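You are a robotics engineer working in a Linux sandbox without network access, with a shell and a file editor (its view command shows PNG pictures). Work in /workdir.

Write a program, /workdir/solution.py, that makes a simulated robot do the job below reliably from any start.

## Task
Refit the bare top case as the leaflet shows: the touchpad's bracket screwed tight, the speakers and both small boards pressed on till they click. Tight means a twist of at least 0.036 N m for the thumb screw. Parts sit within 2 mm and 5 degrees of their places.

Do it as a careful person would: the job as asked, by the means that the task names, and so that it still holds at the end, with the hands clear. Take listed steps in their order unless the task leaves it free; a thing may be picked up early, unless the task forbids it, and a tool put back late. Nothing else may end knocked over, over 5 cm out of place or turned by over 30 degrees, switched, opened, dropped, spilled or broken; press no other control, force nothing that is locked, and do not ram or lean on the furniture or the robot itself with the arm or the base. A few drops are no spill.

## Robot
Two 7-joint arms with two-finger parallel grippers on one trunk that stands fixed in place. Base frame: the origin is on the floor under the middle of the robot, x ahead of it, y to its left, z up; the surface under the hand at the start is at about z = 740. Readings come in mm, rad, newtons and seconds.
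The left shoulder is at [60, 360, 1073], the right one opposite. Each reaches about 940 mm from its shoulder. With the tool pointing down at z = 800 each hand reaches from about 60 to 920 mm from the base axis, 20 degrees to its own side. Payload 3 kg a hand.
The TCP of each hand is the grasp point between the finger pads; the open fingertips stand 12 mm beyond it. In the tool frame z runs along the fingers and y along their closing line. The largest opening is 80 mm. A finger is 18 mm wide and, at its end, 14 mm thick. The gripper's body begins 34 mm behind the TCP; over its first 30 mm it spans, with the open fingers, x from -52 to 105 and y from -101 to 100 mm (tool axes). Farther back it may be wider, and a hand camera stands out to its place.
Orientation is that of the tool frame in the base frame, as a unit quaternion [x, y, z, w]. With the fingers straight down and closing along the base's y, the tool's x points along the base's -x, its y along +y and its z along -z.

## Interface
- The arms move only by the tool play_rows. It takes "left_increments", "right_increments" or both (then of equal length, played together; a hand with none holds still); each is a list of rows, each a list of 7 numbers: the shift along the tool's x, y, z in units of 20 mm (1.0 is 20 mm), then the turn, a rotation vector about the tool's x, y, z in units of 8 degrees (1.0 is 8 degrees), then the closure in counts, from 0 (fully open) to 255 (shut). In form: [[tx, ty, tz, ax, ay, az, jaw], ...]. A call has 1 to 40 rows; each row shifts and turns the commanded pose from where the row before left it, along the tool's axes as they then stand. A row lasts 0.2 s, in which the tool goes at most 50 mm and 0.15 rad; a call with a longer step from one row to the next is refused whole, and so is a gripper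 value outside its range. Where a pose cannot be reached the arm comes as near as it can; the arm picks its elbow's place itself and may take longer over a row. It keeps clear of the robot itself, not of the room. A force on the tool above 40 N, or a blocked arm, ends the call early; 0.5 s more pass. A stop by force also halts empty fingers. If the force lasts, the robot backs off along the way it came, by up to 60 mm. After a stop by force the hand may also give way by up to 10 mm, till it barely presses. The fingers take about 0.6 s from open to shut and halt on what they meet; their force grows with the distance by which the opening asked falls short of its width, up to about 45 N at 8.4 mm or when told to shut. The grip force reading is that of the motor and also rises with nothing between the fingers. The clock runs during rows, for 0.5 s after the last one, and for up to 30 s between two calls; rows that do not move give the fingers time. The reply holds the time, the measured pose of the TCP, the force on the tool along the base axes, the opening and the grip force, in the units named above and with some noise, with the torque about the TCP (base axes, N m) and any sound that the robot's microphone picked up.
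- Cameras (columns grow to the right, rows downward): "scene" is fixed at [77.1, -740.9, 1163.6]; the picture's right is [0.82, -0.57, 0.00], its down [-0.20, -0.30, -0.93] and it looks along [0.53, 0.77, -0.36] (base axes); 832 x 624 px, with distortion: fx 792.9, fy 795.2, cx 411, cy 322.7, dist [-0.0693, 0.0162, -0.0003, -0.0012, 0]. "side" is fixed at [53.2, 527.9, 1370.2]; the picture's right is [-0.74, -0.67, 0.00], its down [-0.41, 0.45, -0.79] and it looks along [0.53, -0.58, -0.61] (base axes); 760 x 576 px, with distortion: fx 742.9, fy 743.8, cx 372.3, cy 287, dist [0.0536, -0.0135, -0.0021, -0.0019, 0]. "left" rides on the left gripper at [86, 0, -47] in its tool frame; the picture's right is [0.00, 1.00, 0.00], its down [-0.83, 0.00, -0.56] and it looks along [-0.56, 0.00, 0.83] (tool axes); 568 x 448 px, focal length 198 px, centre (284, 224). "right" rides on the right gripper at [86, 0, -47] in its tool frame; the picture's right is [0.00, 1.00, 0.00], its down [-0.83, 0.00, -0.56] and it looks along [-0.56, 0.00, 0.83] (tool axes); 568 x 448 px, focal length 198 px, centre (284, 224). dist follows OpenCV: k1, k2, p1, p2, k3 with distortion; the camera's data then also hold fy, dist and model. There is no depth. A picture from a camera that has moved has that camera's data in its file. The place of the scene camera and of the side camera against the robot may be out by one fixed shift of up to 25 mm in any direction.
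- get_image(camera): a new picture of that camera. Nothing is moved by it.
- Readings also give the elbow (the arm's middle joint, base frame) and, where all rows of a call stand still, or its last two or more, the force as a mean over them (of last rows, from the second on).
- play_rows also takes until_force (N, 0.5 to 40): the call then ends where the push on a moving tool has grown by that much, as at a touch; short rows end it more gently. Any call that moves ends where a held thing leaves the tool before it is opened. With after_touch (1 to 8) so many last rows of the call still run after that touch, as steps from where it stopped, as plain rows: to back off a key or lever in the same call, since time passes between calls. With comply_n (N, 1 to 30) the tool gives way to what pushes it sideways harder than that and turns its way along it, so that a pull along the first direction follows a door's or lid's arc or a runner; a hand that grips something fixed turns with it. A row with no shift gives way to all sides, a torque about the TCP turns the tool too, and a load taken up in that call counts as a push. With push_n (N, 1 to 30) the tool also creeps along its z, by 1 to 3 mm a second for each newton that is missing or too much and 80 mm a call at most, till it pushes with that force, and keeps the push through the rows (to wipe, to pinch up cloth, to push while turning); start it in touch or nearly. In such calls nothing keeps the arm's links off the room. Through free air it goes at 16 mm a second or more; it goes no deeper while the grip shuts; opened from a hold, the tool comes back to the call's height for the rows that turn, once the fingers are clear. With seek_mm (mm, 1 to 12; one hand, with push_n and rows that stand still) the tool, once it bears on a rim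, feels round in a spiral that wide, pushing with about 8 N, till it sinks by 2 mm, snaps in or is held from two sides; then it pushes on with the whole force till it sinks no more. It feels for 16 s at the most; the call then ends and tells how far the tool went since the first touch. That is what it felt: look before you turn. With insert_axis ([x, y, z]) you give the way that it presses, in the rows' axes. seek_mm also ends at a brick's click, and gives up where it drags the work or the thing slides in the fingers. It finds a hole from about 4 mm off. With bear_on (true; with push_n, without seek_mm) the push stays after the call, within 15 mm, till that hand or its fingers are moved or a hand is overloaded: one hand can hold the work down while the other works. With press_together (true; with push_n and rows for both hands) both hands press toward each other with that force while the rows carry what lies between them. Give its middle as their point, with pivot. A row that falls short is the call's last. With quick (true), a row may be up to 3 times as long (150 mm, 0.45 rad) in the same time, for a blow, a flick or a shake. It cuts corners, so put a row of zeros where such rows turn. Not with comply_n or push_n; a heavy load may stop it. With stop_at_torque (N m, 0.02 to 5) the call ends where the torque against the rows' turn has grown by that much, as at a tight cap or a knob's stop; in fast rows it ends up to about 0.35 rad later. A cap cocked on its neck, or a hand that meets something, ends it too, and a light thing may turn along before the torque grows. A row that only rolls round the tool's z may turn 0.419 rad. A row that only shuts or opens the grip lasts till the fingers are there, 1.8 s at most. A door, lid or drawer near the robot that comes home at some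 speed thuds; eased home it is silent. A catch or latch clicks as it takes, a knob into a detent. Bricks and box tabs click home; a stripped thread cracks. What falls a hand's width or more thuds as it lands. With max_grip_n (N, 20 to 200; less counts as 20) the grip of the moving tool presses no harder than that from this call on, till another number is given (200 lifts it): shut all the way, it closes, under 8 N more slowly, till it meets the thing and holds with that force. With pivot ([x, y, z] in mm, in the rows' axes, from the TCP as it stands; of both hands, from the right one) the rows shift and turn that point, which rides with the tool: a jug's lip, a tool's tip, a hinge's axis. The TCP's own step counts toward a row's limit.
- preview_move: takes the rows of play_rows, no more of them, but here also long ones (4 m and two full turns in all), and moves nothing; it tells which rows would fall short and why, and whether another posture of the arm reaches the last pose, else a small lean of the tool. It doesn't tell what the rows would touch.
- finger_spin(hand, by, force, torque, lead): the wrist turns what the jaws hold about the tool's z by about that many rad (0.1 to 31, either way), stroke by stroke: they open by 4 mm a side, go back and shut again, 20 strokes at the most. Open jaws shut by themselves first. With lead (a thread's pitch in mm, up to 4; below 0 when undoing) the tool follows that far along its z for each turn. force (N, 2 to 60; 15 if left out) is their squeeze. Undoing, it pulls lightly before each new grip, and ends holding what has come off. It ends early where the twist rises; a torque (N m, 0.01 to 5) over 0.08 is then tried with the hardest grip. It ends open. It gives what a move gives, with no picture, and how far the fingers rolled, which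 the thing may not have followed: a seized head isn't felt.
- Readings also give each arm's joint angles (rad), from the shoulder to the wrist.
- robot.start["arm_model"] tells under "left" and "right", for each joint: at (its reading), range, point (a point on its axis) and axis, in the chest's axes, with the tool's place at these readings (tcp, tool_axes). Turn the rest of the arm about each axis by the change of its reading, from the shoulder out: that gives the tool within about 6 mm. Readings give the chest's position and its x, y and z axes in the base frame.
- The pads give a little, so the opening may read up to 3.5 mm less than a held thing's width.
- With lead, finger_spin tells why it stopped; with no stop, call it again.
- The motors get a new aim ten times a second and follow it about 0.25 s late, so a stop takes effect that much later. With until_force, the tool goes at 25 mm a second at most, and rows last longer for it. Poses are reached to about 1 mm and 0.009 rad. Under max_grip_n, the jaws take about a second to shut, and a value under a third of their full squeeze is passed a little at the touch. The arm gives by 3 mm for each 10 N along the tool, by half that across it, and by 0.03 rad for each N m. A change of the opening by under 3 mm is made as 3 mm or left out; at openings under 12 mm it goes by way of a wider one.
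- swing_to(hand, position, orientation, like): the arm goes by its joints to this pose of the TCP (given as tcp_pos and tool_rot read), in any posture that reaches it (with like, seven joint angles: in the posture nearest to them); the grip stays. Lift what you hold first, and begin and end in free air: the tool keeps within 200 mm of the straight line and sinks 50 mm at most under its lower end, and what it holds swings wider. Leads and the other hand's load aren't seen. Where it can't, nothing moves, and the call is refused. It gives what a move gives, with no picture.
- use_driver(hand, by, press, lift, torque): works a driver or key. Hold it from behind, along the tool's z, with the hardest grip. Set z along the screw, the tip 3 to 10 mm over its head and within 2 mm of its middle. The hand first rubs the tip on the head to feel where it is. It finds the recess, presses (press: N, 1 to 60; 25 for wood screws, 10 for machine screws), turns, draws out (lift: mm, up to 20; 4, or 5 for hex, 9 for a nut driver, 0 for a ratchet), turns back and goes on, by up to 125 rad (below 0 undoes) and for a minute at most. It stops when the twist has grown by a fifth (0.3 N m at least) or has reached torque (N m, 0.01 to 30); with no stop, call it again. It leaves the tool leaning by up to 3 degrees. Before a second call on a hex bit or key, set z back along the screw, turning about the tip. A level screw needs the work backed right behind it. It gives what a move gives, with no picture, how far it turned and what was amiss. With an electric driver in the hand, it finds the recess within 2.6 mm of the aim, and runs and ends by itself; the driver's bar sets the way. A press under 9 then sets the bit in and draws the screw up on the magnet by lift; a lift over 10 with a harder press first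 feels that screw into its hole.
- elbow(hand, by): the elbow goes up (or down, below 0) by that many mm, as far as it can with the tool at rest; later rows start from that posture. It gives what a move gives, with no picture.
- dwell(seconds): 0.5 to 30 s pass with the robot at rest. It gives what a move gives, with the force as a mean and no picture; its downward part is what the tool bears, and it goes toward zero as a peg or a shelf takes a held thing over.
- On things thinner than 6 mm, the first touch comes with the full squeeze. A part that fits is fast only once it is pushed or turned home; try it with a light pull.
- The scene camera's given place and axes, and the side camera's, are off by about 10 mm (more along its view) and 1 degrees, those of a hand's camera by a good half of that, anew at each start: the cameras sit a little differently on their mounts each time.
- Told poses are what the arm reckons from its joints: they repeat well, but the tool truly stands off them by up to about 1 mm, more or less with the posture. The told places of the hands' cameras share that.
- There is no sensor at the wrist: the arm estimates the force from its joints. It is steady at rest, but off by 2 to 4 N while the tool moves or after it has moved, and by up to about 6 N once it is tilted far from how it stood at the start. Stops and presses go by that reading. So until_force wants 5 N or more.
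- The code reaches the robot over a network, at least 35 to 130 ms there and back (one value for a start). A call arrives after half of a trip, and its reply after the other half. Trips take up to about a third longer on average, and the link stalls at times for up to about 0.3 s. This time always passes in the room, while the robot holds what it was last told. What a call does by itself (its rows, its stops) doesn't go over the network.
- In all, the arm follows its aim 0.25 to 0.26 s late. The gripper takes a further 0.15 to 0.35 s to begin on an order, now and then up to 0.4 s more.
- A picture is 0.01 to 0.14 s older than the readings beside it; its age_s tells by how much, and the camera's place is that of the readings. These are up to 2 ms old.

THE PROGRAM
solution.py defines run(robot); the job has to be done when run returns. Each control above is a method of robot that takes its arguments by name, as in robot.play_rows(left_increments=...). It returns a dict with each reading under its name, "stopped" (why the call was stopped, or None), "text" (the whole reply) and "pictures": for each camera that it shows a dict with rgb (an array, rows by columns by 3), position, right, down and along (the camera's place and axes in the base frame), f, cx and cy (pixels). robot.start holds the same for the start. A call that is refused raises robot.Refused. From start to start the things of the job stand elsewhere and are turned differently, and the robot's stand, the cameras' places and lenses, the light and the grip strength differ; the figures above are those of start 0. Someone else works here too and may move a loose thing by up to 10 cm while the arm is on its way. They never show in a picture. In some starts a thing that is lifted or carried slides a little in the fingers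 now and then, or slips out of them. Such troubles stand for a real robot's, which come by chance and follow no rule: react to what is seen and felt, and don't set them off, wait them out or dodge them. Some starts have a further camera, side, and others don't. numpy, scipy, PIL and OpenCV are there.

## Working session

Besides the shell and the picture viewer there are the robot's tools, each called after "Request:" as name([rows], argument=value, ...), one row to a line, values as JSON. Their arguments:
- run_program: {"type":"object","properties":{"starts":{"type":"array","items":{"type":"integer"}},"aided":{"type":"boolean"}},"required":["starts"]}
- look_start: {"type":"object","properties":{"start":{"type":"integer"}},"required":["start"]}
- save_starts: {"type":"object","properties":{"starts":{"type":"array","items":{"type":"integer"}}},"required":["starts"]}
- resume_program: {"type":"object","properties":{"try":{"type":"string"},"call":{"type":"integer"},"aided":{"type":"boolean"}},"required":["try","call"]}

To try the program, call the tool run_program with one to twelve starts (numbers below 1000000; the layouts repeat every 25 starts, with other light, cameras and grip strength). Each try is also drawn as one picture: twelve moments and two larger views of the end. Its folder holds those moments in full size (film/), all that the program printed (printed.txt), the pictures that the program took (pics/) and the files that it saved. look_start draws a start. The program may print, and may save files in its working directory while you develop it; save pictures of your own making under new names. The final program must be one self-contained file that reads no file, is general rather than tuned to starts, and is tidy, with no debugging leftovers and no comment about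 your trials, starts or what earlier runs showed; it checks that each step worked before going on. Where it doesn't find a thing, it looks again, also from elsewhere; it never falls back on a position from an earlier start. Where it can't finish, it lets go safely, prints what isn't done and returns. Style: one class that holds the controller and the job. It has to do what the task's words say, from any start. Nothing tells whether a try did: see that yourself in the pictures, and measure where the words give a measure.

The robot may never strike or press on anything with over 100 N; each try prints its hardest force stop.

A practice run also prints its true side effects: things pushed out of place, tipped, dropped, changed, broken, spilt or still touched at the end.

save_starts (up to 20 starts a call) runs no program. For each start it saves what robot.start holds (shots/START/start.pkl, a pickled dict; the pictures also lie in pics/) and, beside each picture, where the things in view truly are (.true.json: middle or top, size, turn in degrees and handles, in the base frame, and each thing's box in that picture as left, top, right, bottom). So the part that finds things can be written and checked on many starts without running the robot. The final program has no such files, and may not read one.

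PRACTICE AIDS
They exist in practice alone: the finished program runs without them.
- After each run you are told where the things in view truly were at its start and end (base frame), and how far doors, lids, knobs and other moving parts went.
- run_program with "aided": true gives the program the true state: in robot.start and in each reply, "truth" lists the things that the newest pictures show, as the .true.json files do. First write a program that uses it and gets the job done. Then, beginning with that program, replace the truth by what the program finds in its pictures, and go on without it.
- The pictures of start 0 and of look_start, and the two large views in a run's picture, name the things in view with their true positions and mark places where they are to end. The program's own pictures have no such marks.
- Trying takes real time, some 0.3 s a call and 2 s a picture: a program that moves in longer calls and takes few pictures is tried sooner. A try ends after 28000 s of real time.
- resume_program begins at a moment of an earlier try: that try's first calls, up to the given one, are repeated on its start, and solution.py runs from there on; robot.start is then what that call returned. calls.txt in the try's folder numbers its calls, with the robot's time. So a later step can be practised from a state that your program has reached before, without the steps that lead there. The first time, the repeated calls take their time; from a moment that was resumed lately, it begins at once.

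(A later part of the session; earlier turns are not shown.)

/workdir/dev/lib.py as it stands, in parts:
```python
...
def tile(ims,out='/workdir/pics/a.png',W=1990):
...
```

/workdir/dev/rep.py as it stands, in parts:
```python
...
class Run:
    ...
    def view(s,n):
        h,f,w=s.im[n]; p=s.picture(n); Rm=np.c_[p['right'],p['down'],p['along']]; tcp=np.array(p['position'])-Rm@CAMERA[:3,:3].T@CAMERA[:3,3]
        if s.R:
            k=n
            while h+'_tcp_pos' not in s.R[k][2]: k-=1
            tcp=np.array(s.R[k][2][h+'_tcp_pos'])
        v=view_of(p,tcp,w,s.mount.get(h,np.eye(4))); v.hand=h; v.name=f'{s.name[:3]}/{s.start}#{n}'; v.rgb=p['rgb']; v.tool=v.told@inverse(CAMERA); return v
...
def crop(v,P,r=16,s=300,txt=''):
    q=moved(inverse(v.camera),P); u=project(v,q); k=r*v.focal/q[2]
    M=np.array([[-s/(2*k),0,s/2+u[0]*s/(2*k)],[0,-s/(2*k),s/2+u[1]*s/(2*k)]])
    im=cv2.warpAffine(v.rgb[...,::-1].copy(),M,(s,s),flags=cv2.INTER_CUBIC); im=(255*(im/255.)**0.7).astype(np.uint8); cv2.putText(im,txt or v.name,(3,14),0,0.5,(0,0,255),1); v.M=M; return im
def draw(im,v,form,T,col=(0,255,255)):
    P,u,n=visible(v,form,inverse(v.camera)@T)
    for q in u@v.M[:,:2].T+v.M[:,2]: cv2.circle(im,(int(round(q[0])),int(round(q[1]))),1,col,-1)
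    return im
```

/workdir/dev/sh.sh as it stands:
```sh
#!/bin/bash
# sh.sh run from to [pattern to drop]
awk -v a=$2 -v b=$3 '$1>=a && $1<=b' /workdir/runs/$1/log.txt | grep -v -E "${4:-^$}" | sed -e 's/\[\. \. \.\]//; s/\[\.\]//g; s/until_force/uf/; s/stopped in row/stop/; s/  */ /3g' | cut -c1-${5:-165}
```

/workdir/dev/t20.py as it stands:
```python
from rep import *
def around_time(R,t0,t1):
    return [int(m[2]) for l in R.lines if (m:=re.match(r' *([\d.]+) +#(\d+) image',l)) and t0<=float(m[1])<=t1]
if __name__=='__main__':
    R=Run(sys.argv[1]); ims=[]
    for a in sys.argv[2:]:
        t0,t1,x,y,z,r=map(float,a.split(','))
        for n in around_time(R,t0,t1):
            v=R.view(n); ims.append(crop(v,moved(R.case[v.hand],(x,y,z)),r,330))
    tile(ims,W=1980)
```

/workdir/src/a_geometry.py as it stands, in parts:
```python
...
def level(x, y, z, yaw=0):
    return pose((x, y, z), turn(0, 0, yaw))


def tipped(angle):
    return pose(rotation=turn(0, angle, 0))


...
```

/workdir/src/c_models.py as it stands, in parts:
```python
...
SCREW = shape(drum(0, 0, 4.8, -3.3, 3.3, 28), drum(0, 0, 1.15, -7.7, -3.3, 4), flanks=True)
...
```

View /workdir/pics/a.png

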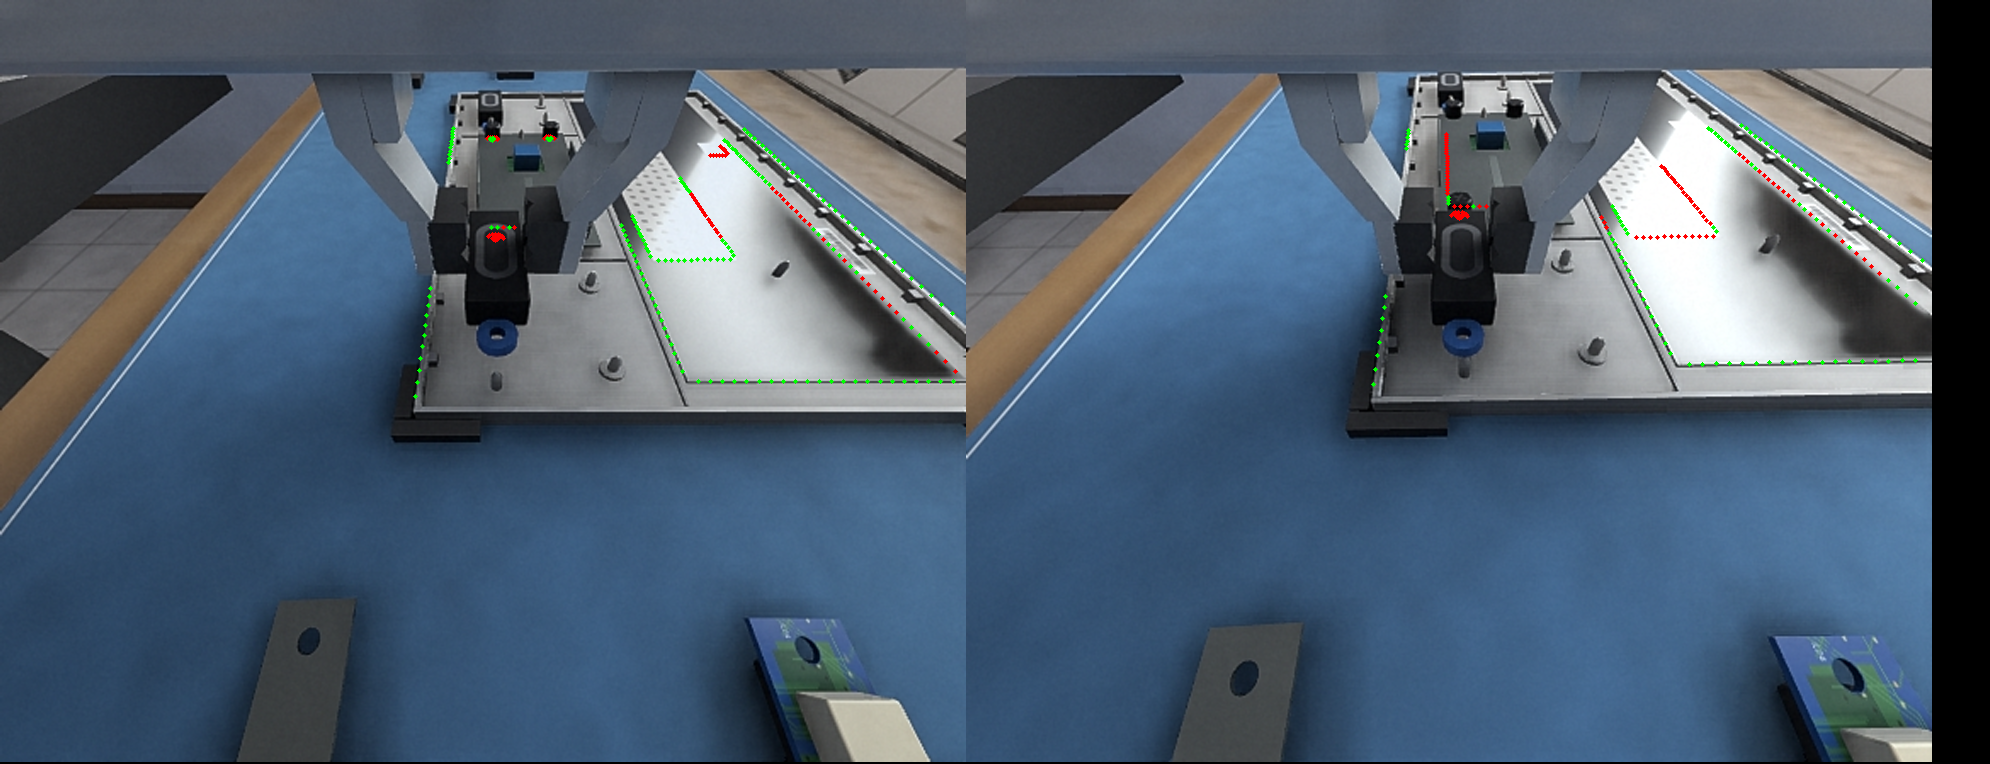

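```bash
cd /workdir; grep -E "fit_screw.*-> \[<(-?[0-9]|1[0-2]|-1[0-2])\.[0-9] -1(0[4-9]|1[0-9]|2[0-4])\." runs/018_start136/log.txt | cut -c1-150 | head -12; grep -E "examine screw" runs/018_start136/log.txt | awk '{print $1,$3,$4}' | sed 's/screw<//' | head -40 | tr '\n' ';'; echo; grep -E "survey|!!" runs/018_start136/log.txt | grep -v examine | cut -c1-90 | tail -22; grep -B6 "survey !!" runs/018_start136/log.txt | head -8 | cut -c1-170
```

```text
 141.8    fit_screw [. . .] [ 673.41 -192.52  758.83] [.] -> [<2.5 -113.5 3.5 y-27.4 t179.9> 0.43] 
 201.4    fit_screw [. . .] [ 675.41 -195.02  758.83] [.] -> [<2.2 -113.5 4.2 y-30.8 t179.9> 0.80] 
 201.4    fit_screw [. . .] [ 673.91 -195.02  758.83] [.] -> [<2.2 -113.5 4.2 y-30.8 t179.9> 0.78] 
 212.9    fit_screw [. . .] [ 677.19 -192.98  756.45] [.] -> [<2.5 -113.6 3.8 y-27.9 t179.9> 0.39] 
1213.6     fit_screw [. . .] [ 663.01 -196.78  758.63] [. bracket<-50.3 -0.3 3.2 y-0.0 t0.1>] -> [<-9.0 -116.6 6.3 y119.0 t90.1> 0.56] 
1226.0     fit_screw [. . .] [ 665.69 -196.62  758.29] [. bracket<-50.3 -0.3 3.2 y-0.0 t0.1>] -> [<-5.1 -123.3 5.8 y179.6 t90.1> 0.26] 
1248.6     fit_screw [. . .] [ 666.6  -179.4   758.36] [. bracket<-50.3 -0.3 3.2 y-0.0 t0.1>] -> [<-5.1 -105.3 5.6 y179.4 t90.1> 0.21] 
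1271.6     fit_screw [. . .] [ 681.19 -185.    758.63] [. bracket<-50.3 -0.3 3.2 y-0.0 t0.1>] -> [<1.7 -108.5 6.3 y48.1 t46.0> 0.44] 
2222.3     fit_screw [. . .] [ 673.21 -193.09  758.63] [. bracket<-50.3 -0.3 3.2 y-0.0 t0.1>] -> [<1.7 -114.0 3.9 y-107.8 t179.9> 0.43] 
2231.9     fit_screw [. . .] [ 684.17 -185.31  758.63] [. bracket<-50.3 -0.3 3.2 y-0.0 t0.1>] -> [<6.3 -109.5 6.6 y57.9 t90.0> 0.50] 
2252.8     fit_screw [. . .] [ 664.71 -188.09  758.63] [. bracket<-50.3 -0.3 3.2 y-0.0 t0.1>] -> [<-3.7 -111.8 7.7 y156.2 t46.1> 0.78] 
2264.2     fit_screw [. . .] [ 671.03 -191.85  759.7 ] [. bracket<-50.3 -0.3 3.2 y-0.0 t0.1>] -> [<1.7 -114.0 4.2 y-105.7 t179.9> 0.39] 
61.6 -49.6 -185.0;100.6 103.4 -248.1;110.8 -30.2 -398.0;119.6 99.0 -12.6;129.8 -1.6 -113.0;141.8 -135.2 -439.9;153.9 -206.8 383.6;172.6 -28.7 -440.0;188.1 -97.6 -123.4;212.9 -97.7 -439.9;317.0 -48.2 -184.3;460.9 104.1 -248.1;601.1 -30.1 -397.8;635.4 -175.1 90.3;835.6 -197.3 -391.6;875.6 -207.7 -345.1;915.1 -80.4 -442.8;969.5 -207.8 -367.6;982.9 161.1 -443.3;999.1 140.1 -443.3;1017.2 128.1 -443.3;1030.4 179.1 -443.4;1050.4 -260.3 -369.0;1064.0 -125.4 -442.7;1161.8 -28.5 -23.0;1226.0 -61.5 17.5;1260.0 -27.0 22.0;1271.6 -206.9 163.1;1284.9 -206.9 236.6;1295.8 -78.0 22.0;1309.0 -206.9 220.1;1336.3 -78.0 -24.5;1347.4 -207.1 -259.9;1359.1 -206.9 184.1;1458.9 -208.2 -379.4;1510.0 62.4 -189.7;1543.5 -116.9 -439.6;1587.8 -7.3 -438.5;1619.7 -58.4 -439.8;1671.0 -206.2 270.1;
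1713.7  fasten !! RuntimeError('it is not where it was seen')
1824.2   survey 
2118.2  fasten !! RuntimeError('no screw is in sight')
2118.2   survey 
2368.8  fasten !! RuntimeError('no screw is in sight')
2368.8   survey 
2735.9  fasten !! RuntimeError('no screw is in sight')
2735.9   survey 
2998.1  fasten !! RuntimeError('no screw is in sight')
2998.1   survey 
3259.5  fasten !! RuntimeError('no screw is in sight')
3259.5   survey 
3456.1  fasten !! RuntimeError('it is not where it was seen')
3516.1   survey 
3530.2   survey !! RuntimeError('the left arm has not arrived')
3530.2  fasten !! RuntimeError('the left arm has not arrived')
3530.2   survey 
3540.6   survey !! RuntimeError('the left arm has not arrived')
3540.6  fasten !! RuntimeError('the left arm has not arrived')
3540.6   survey 
3548.4   survey !! RuntimeError('the left arm has not arrived')
3548.4  fasten !! RuntimeError('the left arm has not arrived')
3516.1    #1603 r 13 <-272.1 -350.0 229.2 y20.4 t0.3> w 80.0 F [0.4, -0.2, -0.9]  
3522.0    #1604 l 10 <1.4 330.3 130.7 y-29.6 t15.0> w 79.8 F [0.0, 1.3, -1.0]  
3525.0    #1605 image left
3525.0    #1606 l 11 <64.8 289.7 105.5 y-100.0 t0.2> w 79.8 F [0.1, -0.2, -1.8]  
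3527.9    #1607 image left
3527.9    #1608 l 11 <-0.6 112.4 108.3 y-52.2 t10.1> w 79.8 F [-0.2, -2.0, 0.7]  
3530.2   survey !! RuntimeError('the left arm has not arrived')
--
```

```bash
cd /workdir/dev; cat > t30.py <<'E'
from t20 import *
R=Run('018_start136'); ims=[]
for t0,t1 in ((130,142),(202,213),(2253,2265)):
    for n in around_time(R,t0,t1):
        v=R.view(n); T=R.case[v.hand]@level(2.4,-113.6,3.9)@tipped(180); a=crop(v,T[:3,3],18,220); ims+=[a,draw(a.copy(),v,SCREW,T)]
tile(ims,W=1330)
E
python t30.py; cd ..; grep -B4 "3540.6   survey !!" runs/018_start136/log.txt | cut -c1-150;  grep -B7 -m1 "has not arrived" runs/018_start146/log.txt | cut -c1-170
```

```text
3536.4    #1612 image left
3536.4    #1613 l 11 <-99.3 20.2 110.8 y30.2 t15.1> w 79.8 F [-1.7, -1.4, -0.5]  
3539.3    #1614 image left
3539.3    #1615 l 4 <-94.4 9.4 86.6 y30.4 t6.9> w 79.8 F [-1.5, -2.4, -1.6]  
3540.6   survey !! RuntimeError('the left arm has not arrived')
 573.4  fasten -> True 
 573.4 persist -> True 
 573.4 persist thumb screw 3 f
 573.4  fasten <-32.1 -54.5 10.5 y0.0 t0.0>
 573.4   make_room screw<-199.0 -292.9 3.4 y-0.0 t0.1> <-32.1 -54.5 10.5 y0.0 t0.0>
 573.4   examine screw<-199.0 -292.9 3.4 y-0.0 t0.1>
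 573.4    #285 l 10 <-228.9 -256.1 43.3 y-177.6 t0.3> w 80.0 F [-0.2, -0.7, -0.4]  
 575.9   examine !! RuntimeError('the left arm has not arrived')
```

View /workdir/pics/a.png

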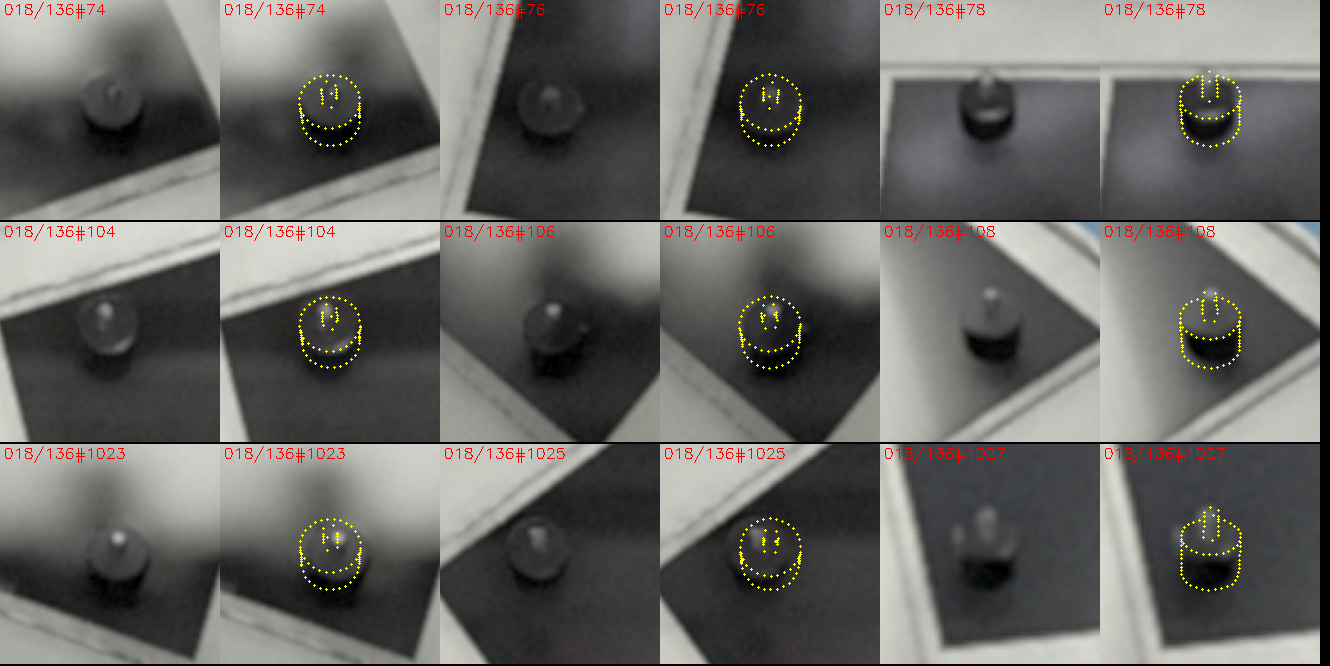

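View /workdir/runs/018_start136/film.png

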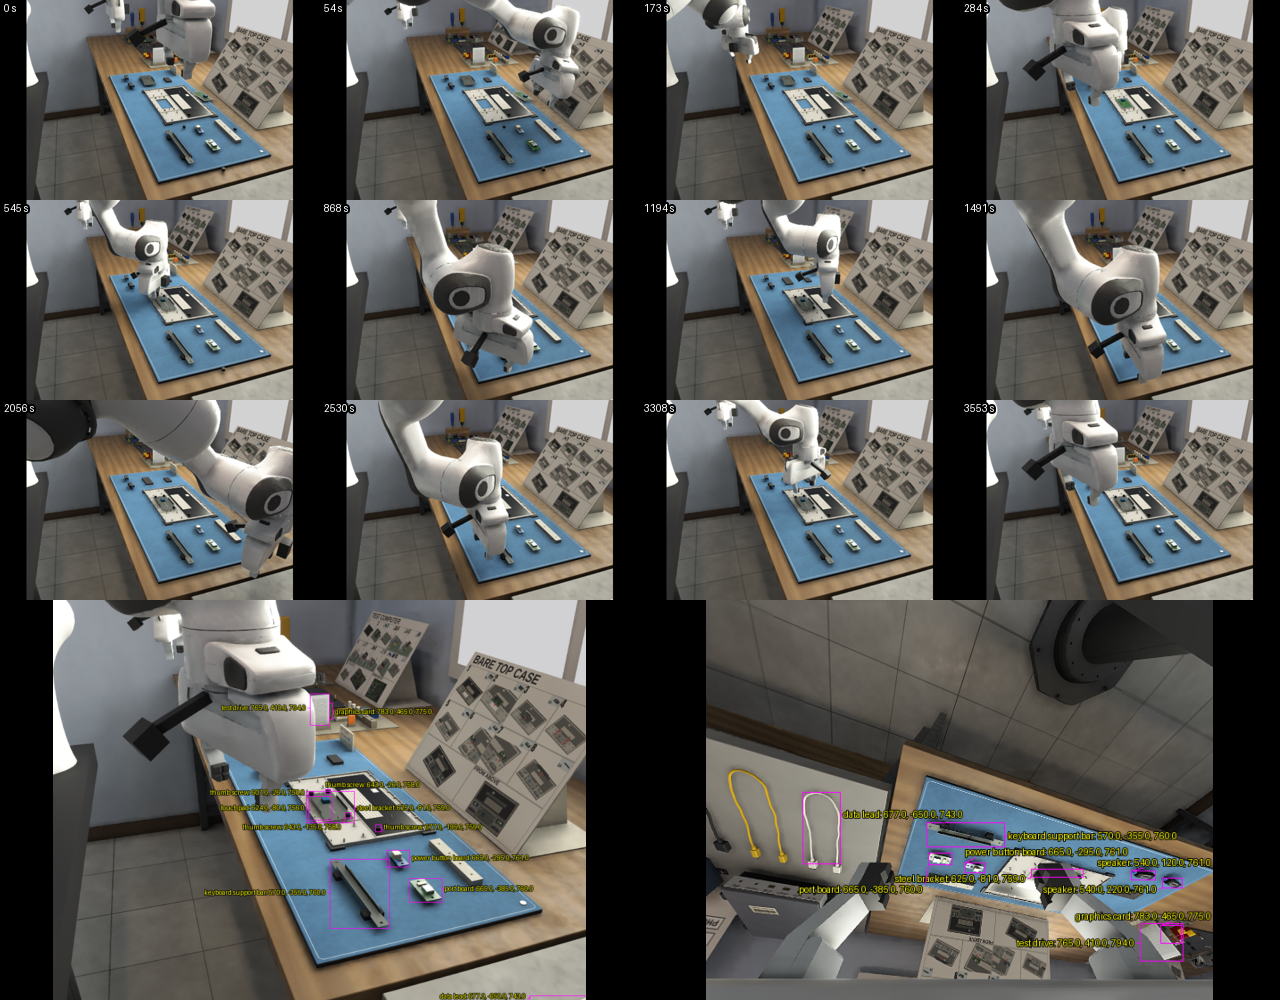

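```bash
cd /workdir; grep -n "has not arrived" runs/018_start136/log.txt | cut -c1-100; grep -B3 -m3 "examine !! RuntimeError('the .* arm has not" runs/018_start136/log.txt | cut -c1-130; tail -5 runs/018_start136/log.txt | cut -c1-150
```

```text
1441:1679.5   examine !! RuntimeError('the right arm has not arrived')
2990:3442.8   examine !! RuntimeError('the right arm has not arrived')
3066:3530.2   survey !! RuntimeError('the left arm has not arrived')
3067:3530.2  fasten !! RuntimeError('the left arm has not arrived')
3077:3540.6   survey !! RuntimeError('the left arm has not arrived')
3078:3540.6  fasten !! RuntimeError('the left arm has not arrived')
3086:3548.4   survey !! RuntimeError('the left arm has not arrived')
3087:3548.4  fasten !! RuntimeError('the left arm has not arrived')
1671.0   examine !! RuntimeError('it is not where it was seen')
1671.0   examine screw<-206.2 270.1 -7.0 y-0.2 t0.1>
1671.0    #755 r 22 <-235.5 305.6 31.2 y120.7 t0.2> w 80.0 F [1.4, 0.0, 1.7]  
1679.5   examine !! RuntimeError('the right arm has not arrived')
--
3432.7   examine !! RuntimeError('it is not where it was seen')
3432.7   examine screw<-208.4 374.6 -7.0 y-0.0 t0.1>
3432.7    #1572 r 25 <-216.2 372.3 30.6 y80.5 t0.3> w 80.0 F [0.4, 0.9, 0.4]  
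3442.8   examine !! RuntimeError('the right arm has not arrived')
3548.4 persist -> False 
3548.4 persist clearing the hands f
3548.4  #1621 l 14 <-276.4 510.7 225.6 y-19.9 t0.3> w 79.8 F [-0.6, -1.1, -1.6]  
3551.8  #1622 r 2 <-275.2 -349.0 228.1 y20.0 t0.2> w 80.0 F [-0.3, -0.7, 2.0]  
3552.8 persist -> True 
```

```bash
cd /workdir; t=$(grep "persist thumb screw 1" runs/018_start139/log.txt | awk '{print int($1)}'); dev/sh.sh 018_start139 $t $((t+150)) 'image|settle|recognise s|make_room|refit_|fit |#[0-9]* [lr] 1 |w (79|80)|fit_screw|lift|release' 150 | tail -n +4 | awk '!(/w 8\.|w 14\.5/ && / 10 </)' | head -60
```

```text
 261.5   sits bracket<-50.2 -0.5 3.3 y-0.0 t0.0> <-50.1 0.0 2.7 y0.0 t0.0> -> True 
 261.5  install -> True 
 261.5 persist -> True 
 261.5 persist thumb screw 1 f
 261.5  fasten <-32.1 54.5 10.5 y0.0 t0.0>
 261.5   examine screw<-11.7 -120.6 6.9 y0.0 t0.0>
 271.0    recognise -> <-10.9 -120.9 7.4 y0.0 t0.0> 
 271.0   plan screw<-10.9 -120.9 7.4 y0.0 t0.0> [24] [[<-32.1 54.5 10.5 y0.0 t0.0> 0]] -> plan(left c1.7 w9.6 <-32.1 54.5 10.5 y0.0 t0.0>) 
 271.0   pick screw<-10.9 -120.9 7.4 y0.0 t0.0> plan(left c1.7 w9.6 <-32.1 54.5 10.5 y0.0 t0.0>)
 271.0    #157 l 5 <-11.4 -120.9 43.1 y-135.1 t0.1> w 14.3 F [0.5, -0.7, 0.4] 
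 273.1    confirm screw<-10.9 -120.9 7.4 y0.0 t0.0> .
 273.1    come_down left <-10.9 -120.8 18.1 y-135.0 t0.0>
 273.1      #159 l 3 <-11.3 -120.6 27.8 y-135.1 t0.1> w 14.3 F [-0.3, -0.4, 1.1] 
 276.1     #162 l 5 <-11.0 -120.6 17.7 y-135.1 t0.1> w 14.3 F [0.4, 0.1, 0.7] uf=6 
 277.7    #163 l 3 <-11.0 -120.7 17.8 y-135.1 t0.1> w 8.6 F [0.3, 0.2, 0.9] max_grip_n=20 
 279.4     #164 l 4 <-11.1 -120.9 30.0 y-135.1 t0.1> w 8.6 F [0.6, 0.5, -1.7] uf=15 
 280.8     #165 l 2 <-11.0 -121.1 43.2 y-135.1 t0.1> w 8.6 F [0.1, 0.8, -1.8] 
 281.8   line_up <-32.1 54.5 10.5 y0.0 t0.0>
 281.8    #166 l 20 <-32.9 54.6 45.4 y-0.3 t0.3> w 8.6 F [1.4, -0.6, 0.2] 
 286.4    #168 l 4 <-32.8 54.2 25.5 y0.2 t0.1> w 8.6 F [1.1, -0.1, -0.2] 
 290.6   #173 l 9 <-31.7 54.0 21.6 y-0.2 t0.2> w 8.6 F [0.3, -0.4, 0.6] uf=6 stop 5 (left hand): FORCE
 292.3   height_over <-32.1 54.5 10.5 y0.0 t0.0> -> -0.03 
 292.3   run_down 
 292.3    #174 l 7 <-31.6 54.1 21.6 y-45.2 t0.1> w 8.6 F [0.5, -0.2, -0.5] 
 343.9    #188 l 10 <-31.8 54.0 22.1 y-45.2 t0.3> w 3.4 F [0.6, -0.8, 2.1] stop 10 (left hand): the held thing left the tool; the commanded pose is no
 347.7   run_down !! RuntimeError('the fingers have met something')
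 347.7  fasten !! RuntimeError('the fingers have met something')
 347.7  #189 l 3 <-32.1 54.4 22.1 y-45.4 t0.2> w 9.9 F [0.4, 0.0, 0.5] 
 349.3  #190 l 4 <-31.3 54.2 47.2 y-45.4 t0.2> w 9.9 F [0.3, 0.0, -1.3] 
 350.7  fasten <-32.1 54.5 10.5 y0.0 t0.0>
 350.7   examine screw<-31.7 54.1 10.5 y-0.2 t0.1>
 359.7    recognise -> <-31.9 54.2 8.1 y0.0 t0.0> 
 359.7   set_aside screw<-31.9 54.2 8.1 y0.0 t0.0>
 359.7    plan screw<-31.9 54.2 8.1 y0.0 t0.0> [24] -> plan(left c0.1 w2.3 None) 
 359.7    pick screw<-31.9 54.2 8.1 y0.0 t0.0> plan(left c0.1 w2.3 None)
 359.7     #197 l 7 <-31.7 54.1 49.6 y-59.7 t0.4> w 40.0 F [-0.2, 0.5, 0.7] 
 362.1     confirm screw<-31.9 54.2 8.1 y0.0 t0.0> .
 362.1     come_down left <-31.9 54.2 24.3 y-60.0 t0.0>
 362.1       #199 l 3 <-32.3 54.2 34.9 y-59.7 t0.2> w 12.0 F [1.0, 0.7, 0.7] 
 364.4      #201 l 5 <-31.6 54.1 24.3 y-59.7 t0.3> w 12.0 F [0.4, 0.1, 0.0] uf=6 
 366.0     #202 l 3 <-31.6 54.1 24.5 y-59.7 t0.3> w 0.0 F [0.4, 0.2, 0.0] max_grip_n=20 
 367.8    pick !! RuntimeError('the fingers have missed it')
 367.8   set_aside !! RuntimeError('the fingers have missed it')
 367.8  fasten !! RuntimeError('the fingers have missed it')
 367.8  #203 l 3 <-31.6 54.1 24.5 y-59.7 t0.3> w 6.0 F [0.4, 0.2, 0.1] 
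 369.4  #204 l 4 <-31.8 54.0 49.6 y-59.7 t0.3> w 6.0 F [0.3, 0.2, 0.0] 
 370.9  fasten <-32.1 54.5 10.5 y0.0 t0.0>
 370.9   examine screw<-31.9 54.2 8.2 y0.0 t0.0>
 380.7    recognise -> <-31.7 54.4 8.4 y0.0 t0.0> 
 380.7   set_aside screw<-31.7 54.4 8.4 y0.0 t0.0>
 380.7    plan screw<-31.7 54.4 8.4 y0.0 t0.0> [24] -> plan(left c0.1 w2.3 None) 
 380.7    pick screw<-31.7 54.4 8.4 y0.0 t0.0> plan(left c0.1 w2.3 None)
 380.7     #211 l 16 <-31.9 53.7 49.6 y-90.0 t0.3> w 12.5 F [0.8, 0.7, 0.2] 
 385.0     confirm screw<-31.7 54.4 8.4 y0.0 t0.0> .
 385.0     come_down left <-31.7 54.4 24.5 y-90.0 t0.0>
 385.0       #213 l 3 <-32.1 53.5 34.9 y-89.9 t0.3> w 12.5 F [0.9, 0.6, 0.8] 
 387.2      #215 l 5 <-31.9 54.8 24.2 y-89.9 t0.3> w 12.5 F [-0.3, -0.1, 0.4] uf=6 
 388.8     #216 l 3 <-31.9 54.8 24.2 y-89.9 t0.3> w 0.0 F [-0.2, 0.0, 0.5] max_grip_n=20 
 390.4    pick !! RuntimeError('the fingers have missed it')
 390.4   set_aside !! RuntimeError('the fingers have missed it')
```

```bash
cd /workdir; grep -B3 "does not go into" runs/018_start142/log.txt runs/018_start139/log.txt | cut -d: -f2- | cut -c1-170; grep -h "height_over <-[36][28]\.[12] -\?54" runs/01[78]*/log.txt | awk '{print $NF}' | sort -n | tr '\n' ' '; echo; grep -h "head_height ->" runs/01[678]*/log.txt | awk '{print $NF}' | sort -n | tr '\n' ' '; echo; grep -h "fit HEAD" runs/01[678]*/log.txt | sed 's/.*> //; s/]//' | awk '{a[int((NR-1)/5)]=($1>a[int((NR-1)/5)])?$1:a[int((NR-1)/5)]} END{for(i in a) print a[i]}' | sort -n | head -8 | tr '\n' ' '; grep -h "#188" runs/018_start139/log.txt | cut -c1-400; cat dev/ns.py | head -50
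```

```text
runs/018_start142/log.txt- 667.9     #318 r 1 <-67.7 -54.8 26.5 y-0.1 t0.2> w 8.6 F [0.8, 0.7, 2.4]  
 FORCE
runs/018_start142/log.txt- 670.6   height_over <-68.2 -54.5 10.5 y0.0 t0.0> -> 1.84 
 670.6  fasten !! RuntimeError('it does not go into its hole')
--
runs/018_start139/log.txt- 549.2     #315 l 1 <-30.5 54.9 27.5 y0.3 t0.3> w 8.6 F [0.8, 2.5, 10.7]  
 FORCE
runs/018_start139/log.txt- 551.4   height_over <-32.1 54.5 10.5 y0.0 t0.0> -> 6.88 
 551.4  fasten !! RuntimeError('it does not go into its hole')
-0.84 -0.80 -0.74 -0.69 -0.65 -0.59 -0.58 -0.55 -0.50 -0.43 -0.43 -0.42 -0.40 -0.40 -0.39 -0.34 -0.33 -0.32 -0.32 -0.30 -0.28 -0.28 -0.26 -0.21 -0.19 -0.19 -0.18 -0.17 -0.16 -0.15 -0.15 -0.14 -0.08 -0.07 -0.05 -0.04 -0.03 0.01 0.09 0.17 0.17 0.20 0.31 0.32 0.45 0.75 1.00 1.00 1.84 6.88 
6.83 6.95 6.96 7.01 7.08 7.09 7.09 7.10 7.12 7.17 7.18 7.20 7.20 7.21 7.22 7.22 7.23 7.23 7.24 7.25 7.26 7.27 7.28 7.30 7.31 7.32 7.34 7.35 7.35 7.40 7.41 7.41 7.42 7.43 7.44 7.45 7.47 7.47 7.47 7.49 7.51 7.51 7.52 7.54 7.57 7.57 7.57 7.59 7.60 7.60 7.62 7.63 7.64 7.65 7.69 7.73 7.73 7.76 7.78 7.78 7.80 7.81 7.82 7.86 7.87 7.88 7.89 7.92 7.95 7.96 8.01 8.03 8.04 8.05 8.09 8.12 8.34 
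0.60 0.62 0.63 0.64 0.68 0.68 0.69 0.70  343.9    #188 l 10 <-31.8 54.0 22.1 y-45.2 t0.3> w 3.4 F [0.6, -0.8, 2.1]  stopped in row 10 (left hand): the held thing left the tool; the commanded pose is now the measured one
from rep import *
def shading(view):
    return np.log(cv2.GaussianBlur(view.image.max(2), (0, 0), 0.6) + 12)

def silhouette(view, to_camera, count=28):
    """Pixels along the outline of a screw's head, and the outward normals there."""
    corners = cv2.convexHull(project(view, moved(to_camera, SCREW_HEAD.edges[:, :3])).astype(np.float32))[:, 0]
    corners = np.vstack([corners, corners[:1]])
    lengths = np.r_[0, np.cumsum(np.linalg.norm(np.diff(corners, axis=0), axis=1))]
    pixels = np.stack([np.interp(np.arange(count) * lengths[-1] / count, lengths, axis) for axis in corners.T], 1)
    along = np.roll(pixels, -1, 0) - np.roll(pixels, 1, 0)
    return pixels, along[:, ::-1] * (1, -1) / np.linalg.norm(along, axis=1, keepdims=True)


def terms(views, lights, edges, guess, shifts, floors, dark=False):
    total, count, D = np.zeros(len(shifts)), 1, []
    for view, edge, light in zip(views, edges, lights):
        to_camera = inverse(view.camera)
        _, pixels, normals = visible(view, SCREW, to_camera @ guess, floors)
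        if len(pixels):
            slide = (project(view, moved(to_camera, guess[:3, 3] + shifts)) - project(view, moved(to_camera, guess[:3, 3])))[:, None]
            doubled = np.c_[normals[:, 0] ** 2 - normals[:, 1] ** 2, 2 * normals.prod(1)]
            total, count = total + (sample(edge, pixels + slide) * doubled).sum((1, 2)), count + len(pixels)
            if dark:
                p, n = silhouette(view, to_camera @ guess); c = p.mean(0)
                inner = sample(light, np.stack([c + k * (p - c) for k in (0.3, 0.55, 0.8)]))
                D.append(np.median(light[view.free]) - np.percentile(inner, 65))
    return total / count, count, D

def fit_screw2(views, position, floors, allfits=False):
    shifts, edges, lights = cloud(np.arange(-6, 6.1, 0.6), np.arange(-6, 6.1, 0.6), (-0.4, 0.4)), list(map(edge_picture, views)), list(map(shading, views))
    def best_shift(guess, shifts, blockers):
        total = terms(views, lights, edges, guess, shifts, blockers)[0]
        return shifted(guess, shifts[total.argmax()]), total.max()
    fits = []
    for ground in np.unique(surface(floors, position[:2] + shifts[:, :2]).round()):
        for angle, height in SCREW_HEIGHT.items():
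            guess, score = best_of(best_shift(level(*position[:2], ground + height, yaw) @ tipped(angle), shifts, ())
                                   for yaw in (range(0, 360, 12) if angle % 180 else [0]))
            found, support = fit(SCREW, guess, views, screw_spread(guess), [1.5] * 3, floors)
            rests = abs(surface(floors, found[:2, 3]) - ground) < 1.5
            e, n, D = terms(views, lights, edges, found, np.zeros((1, 3)), floors, True)
            fits.append(dict(pose=found, angle=angle, e=e[0], e0=score, n=n, D=D, p=min(D or [0]), s=support, rests=rests, dz=found[2,3]-ground-height))
    return fits
def labelled():
    D=pickle.load(open('ds.pkl','rb')); P=r'<([-\d.]+) ([-\d.]+) ([-\d.]+) y([-\d.]+) t([-\d.]+)>'; out=[]; seen=set(); logs={}
    for o in D:
        if o['off']>20: continue
        key=(o['run'],o['views'][0],round(o['found'][0]/8),round(o['found'][1]/8))
        if key in seen: continue
```

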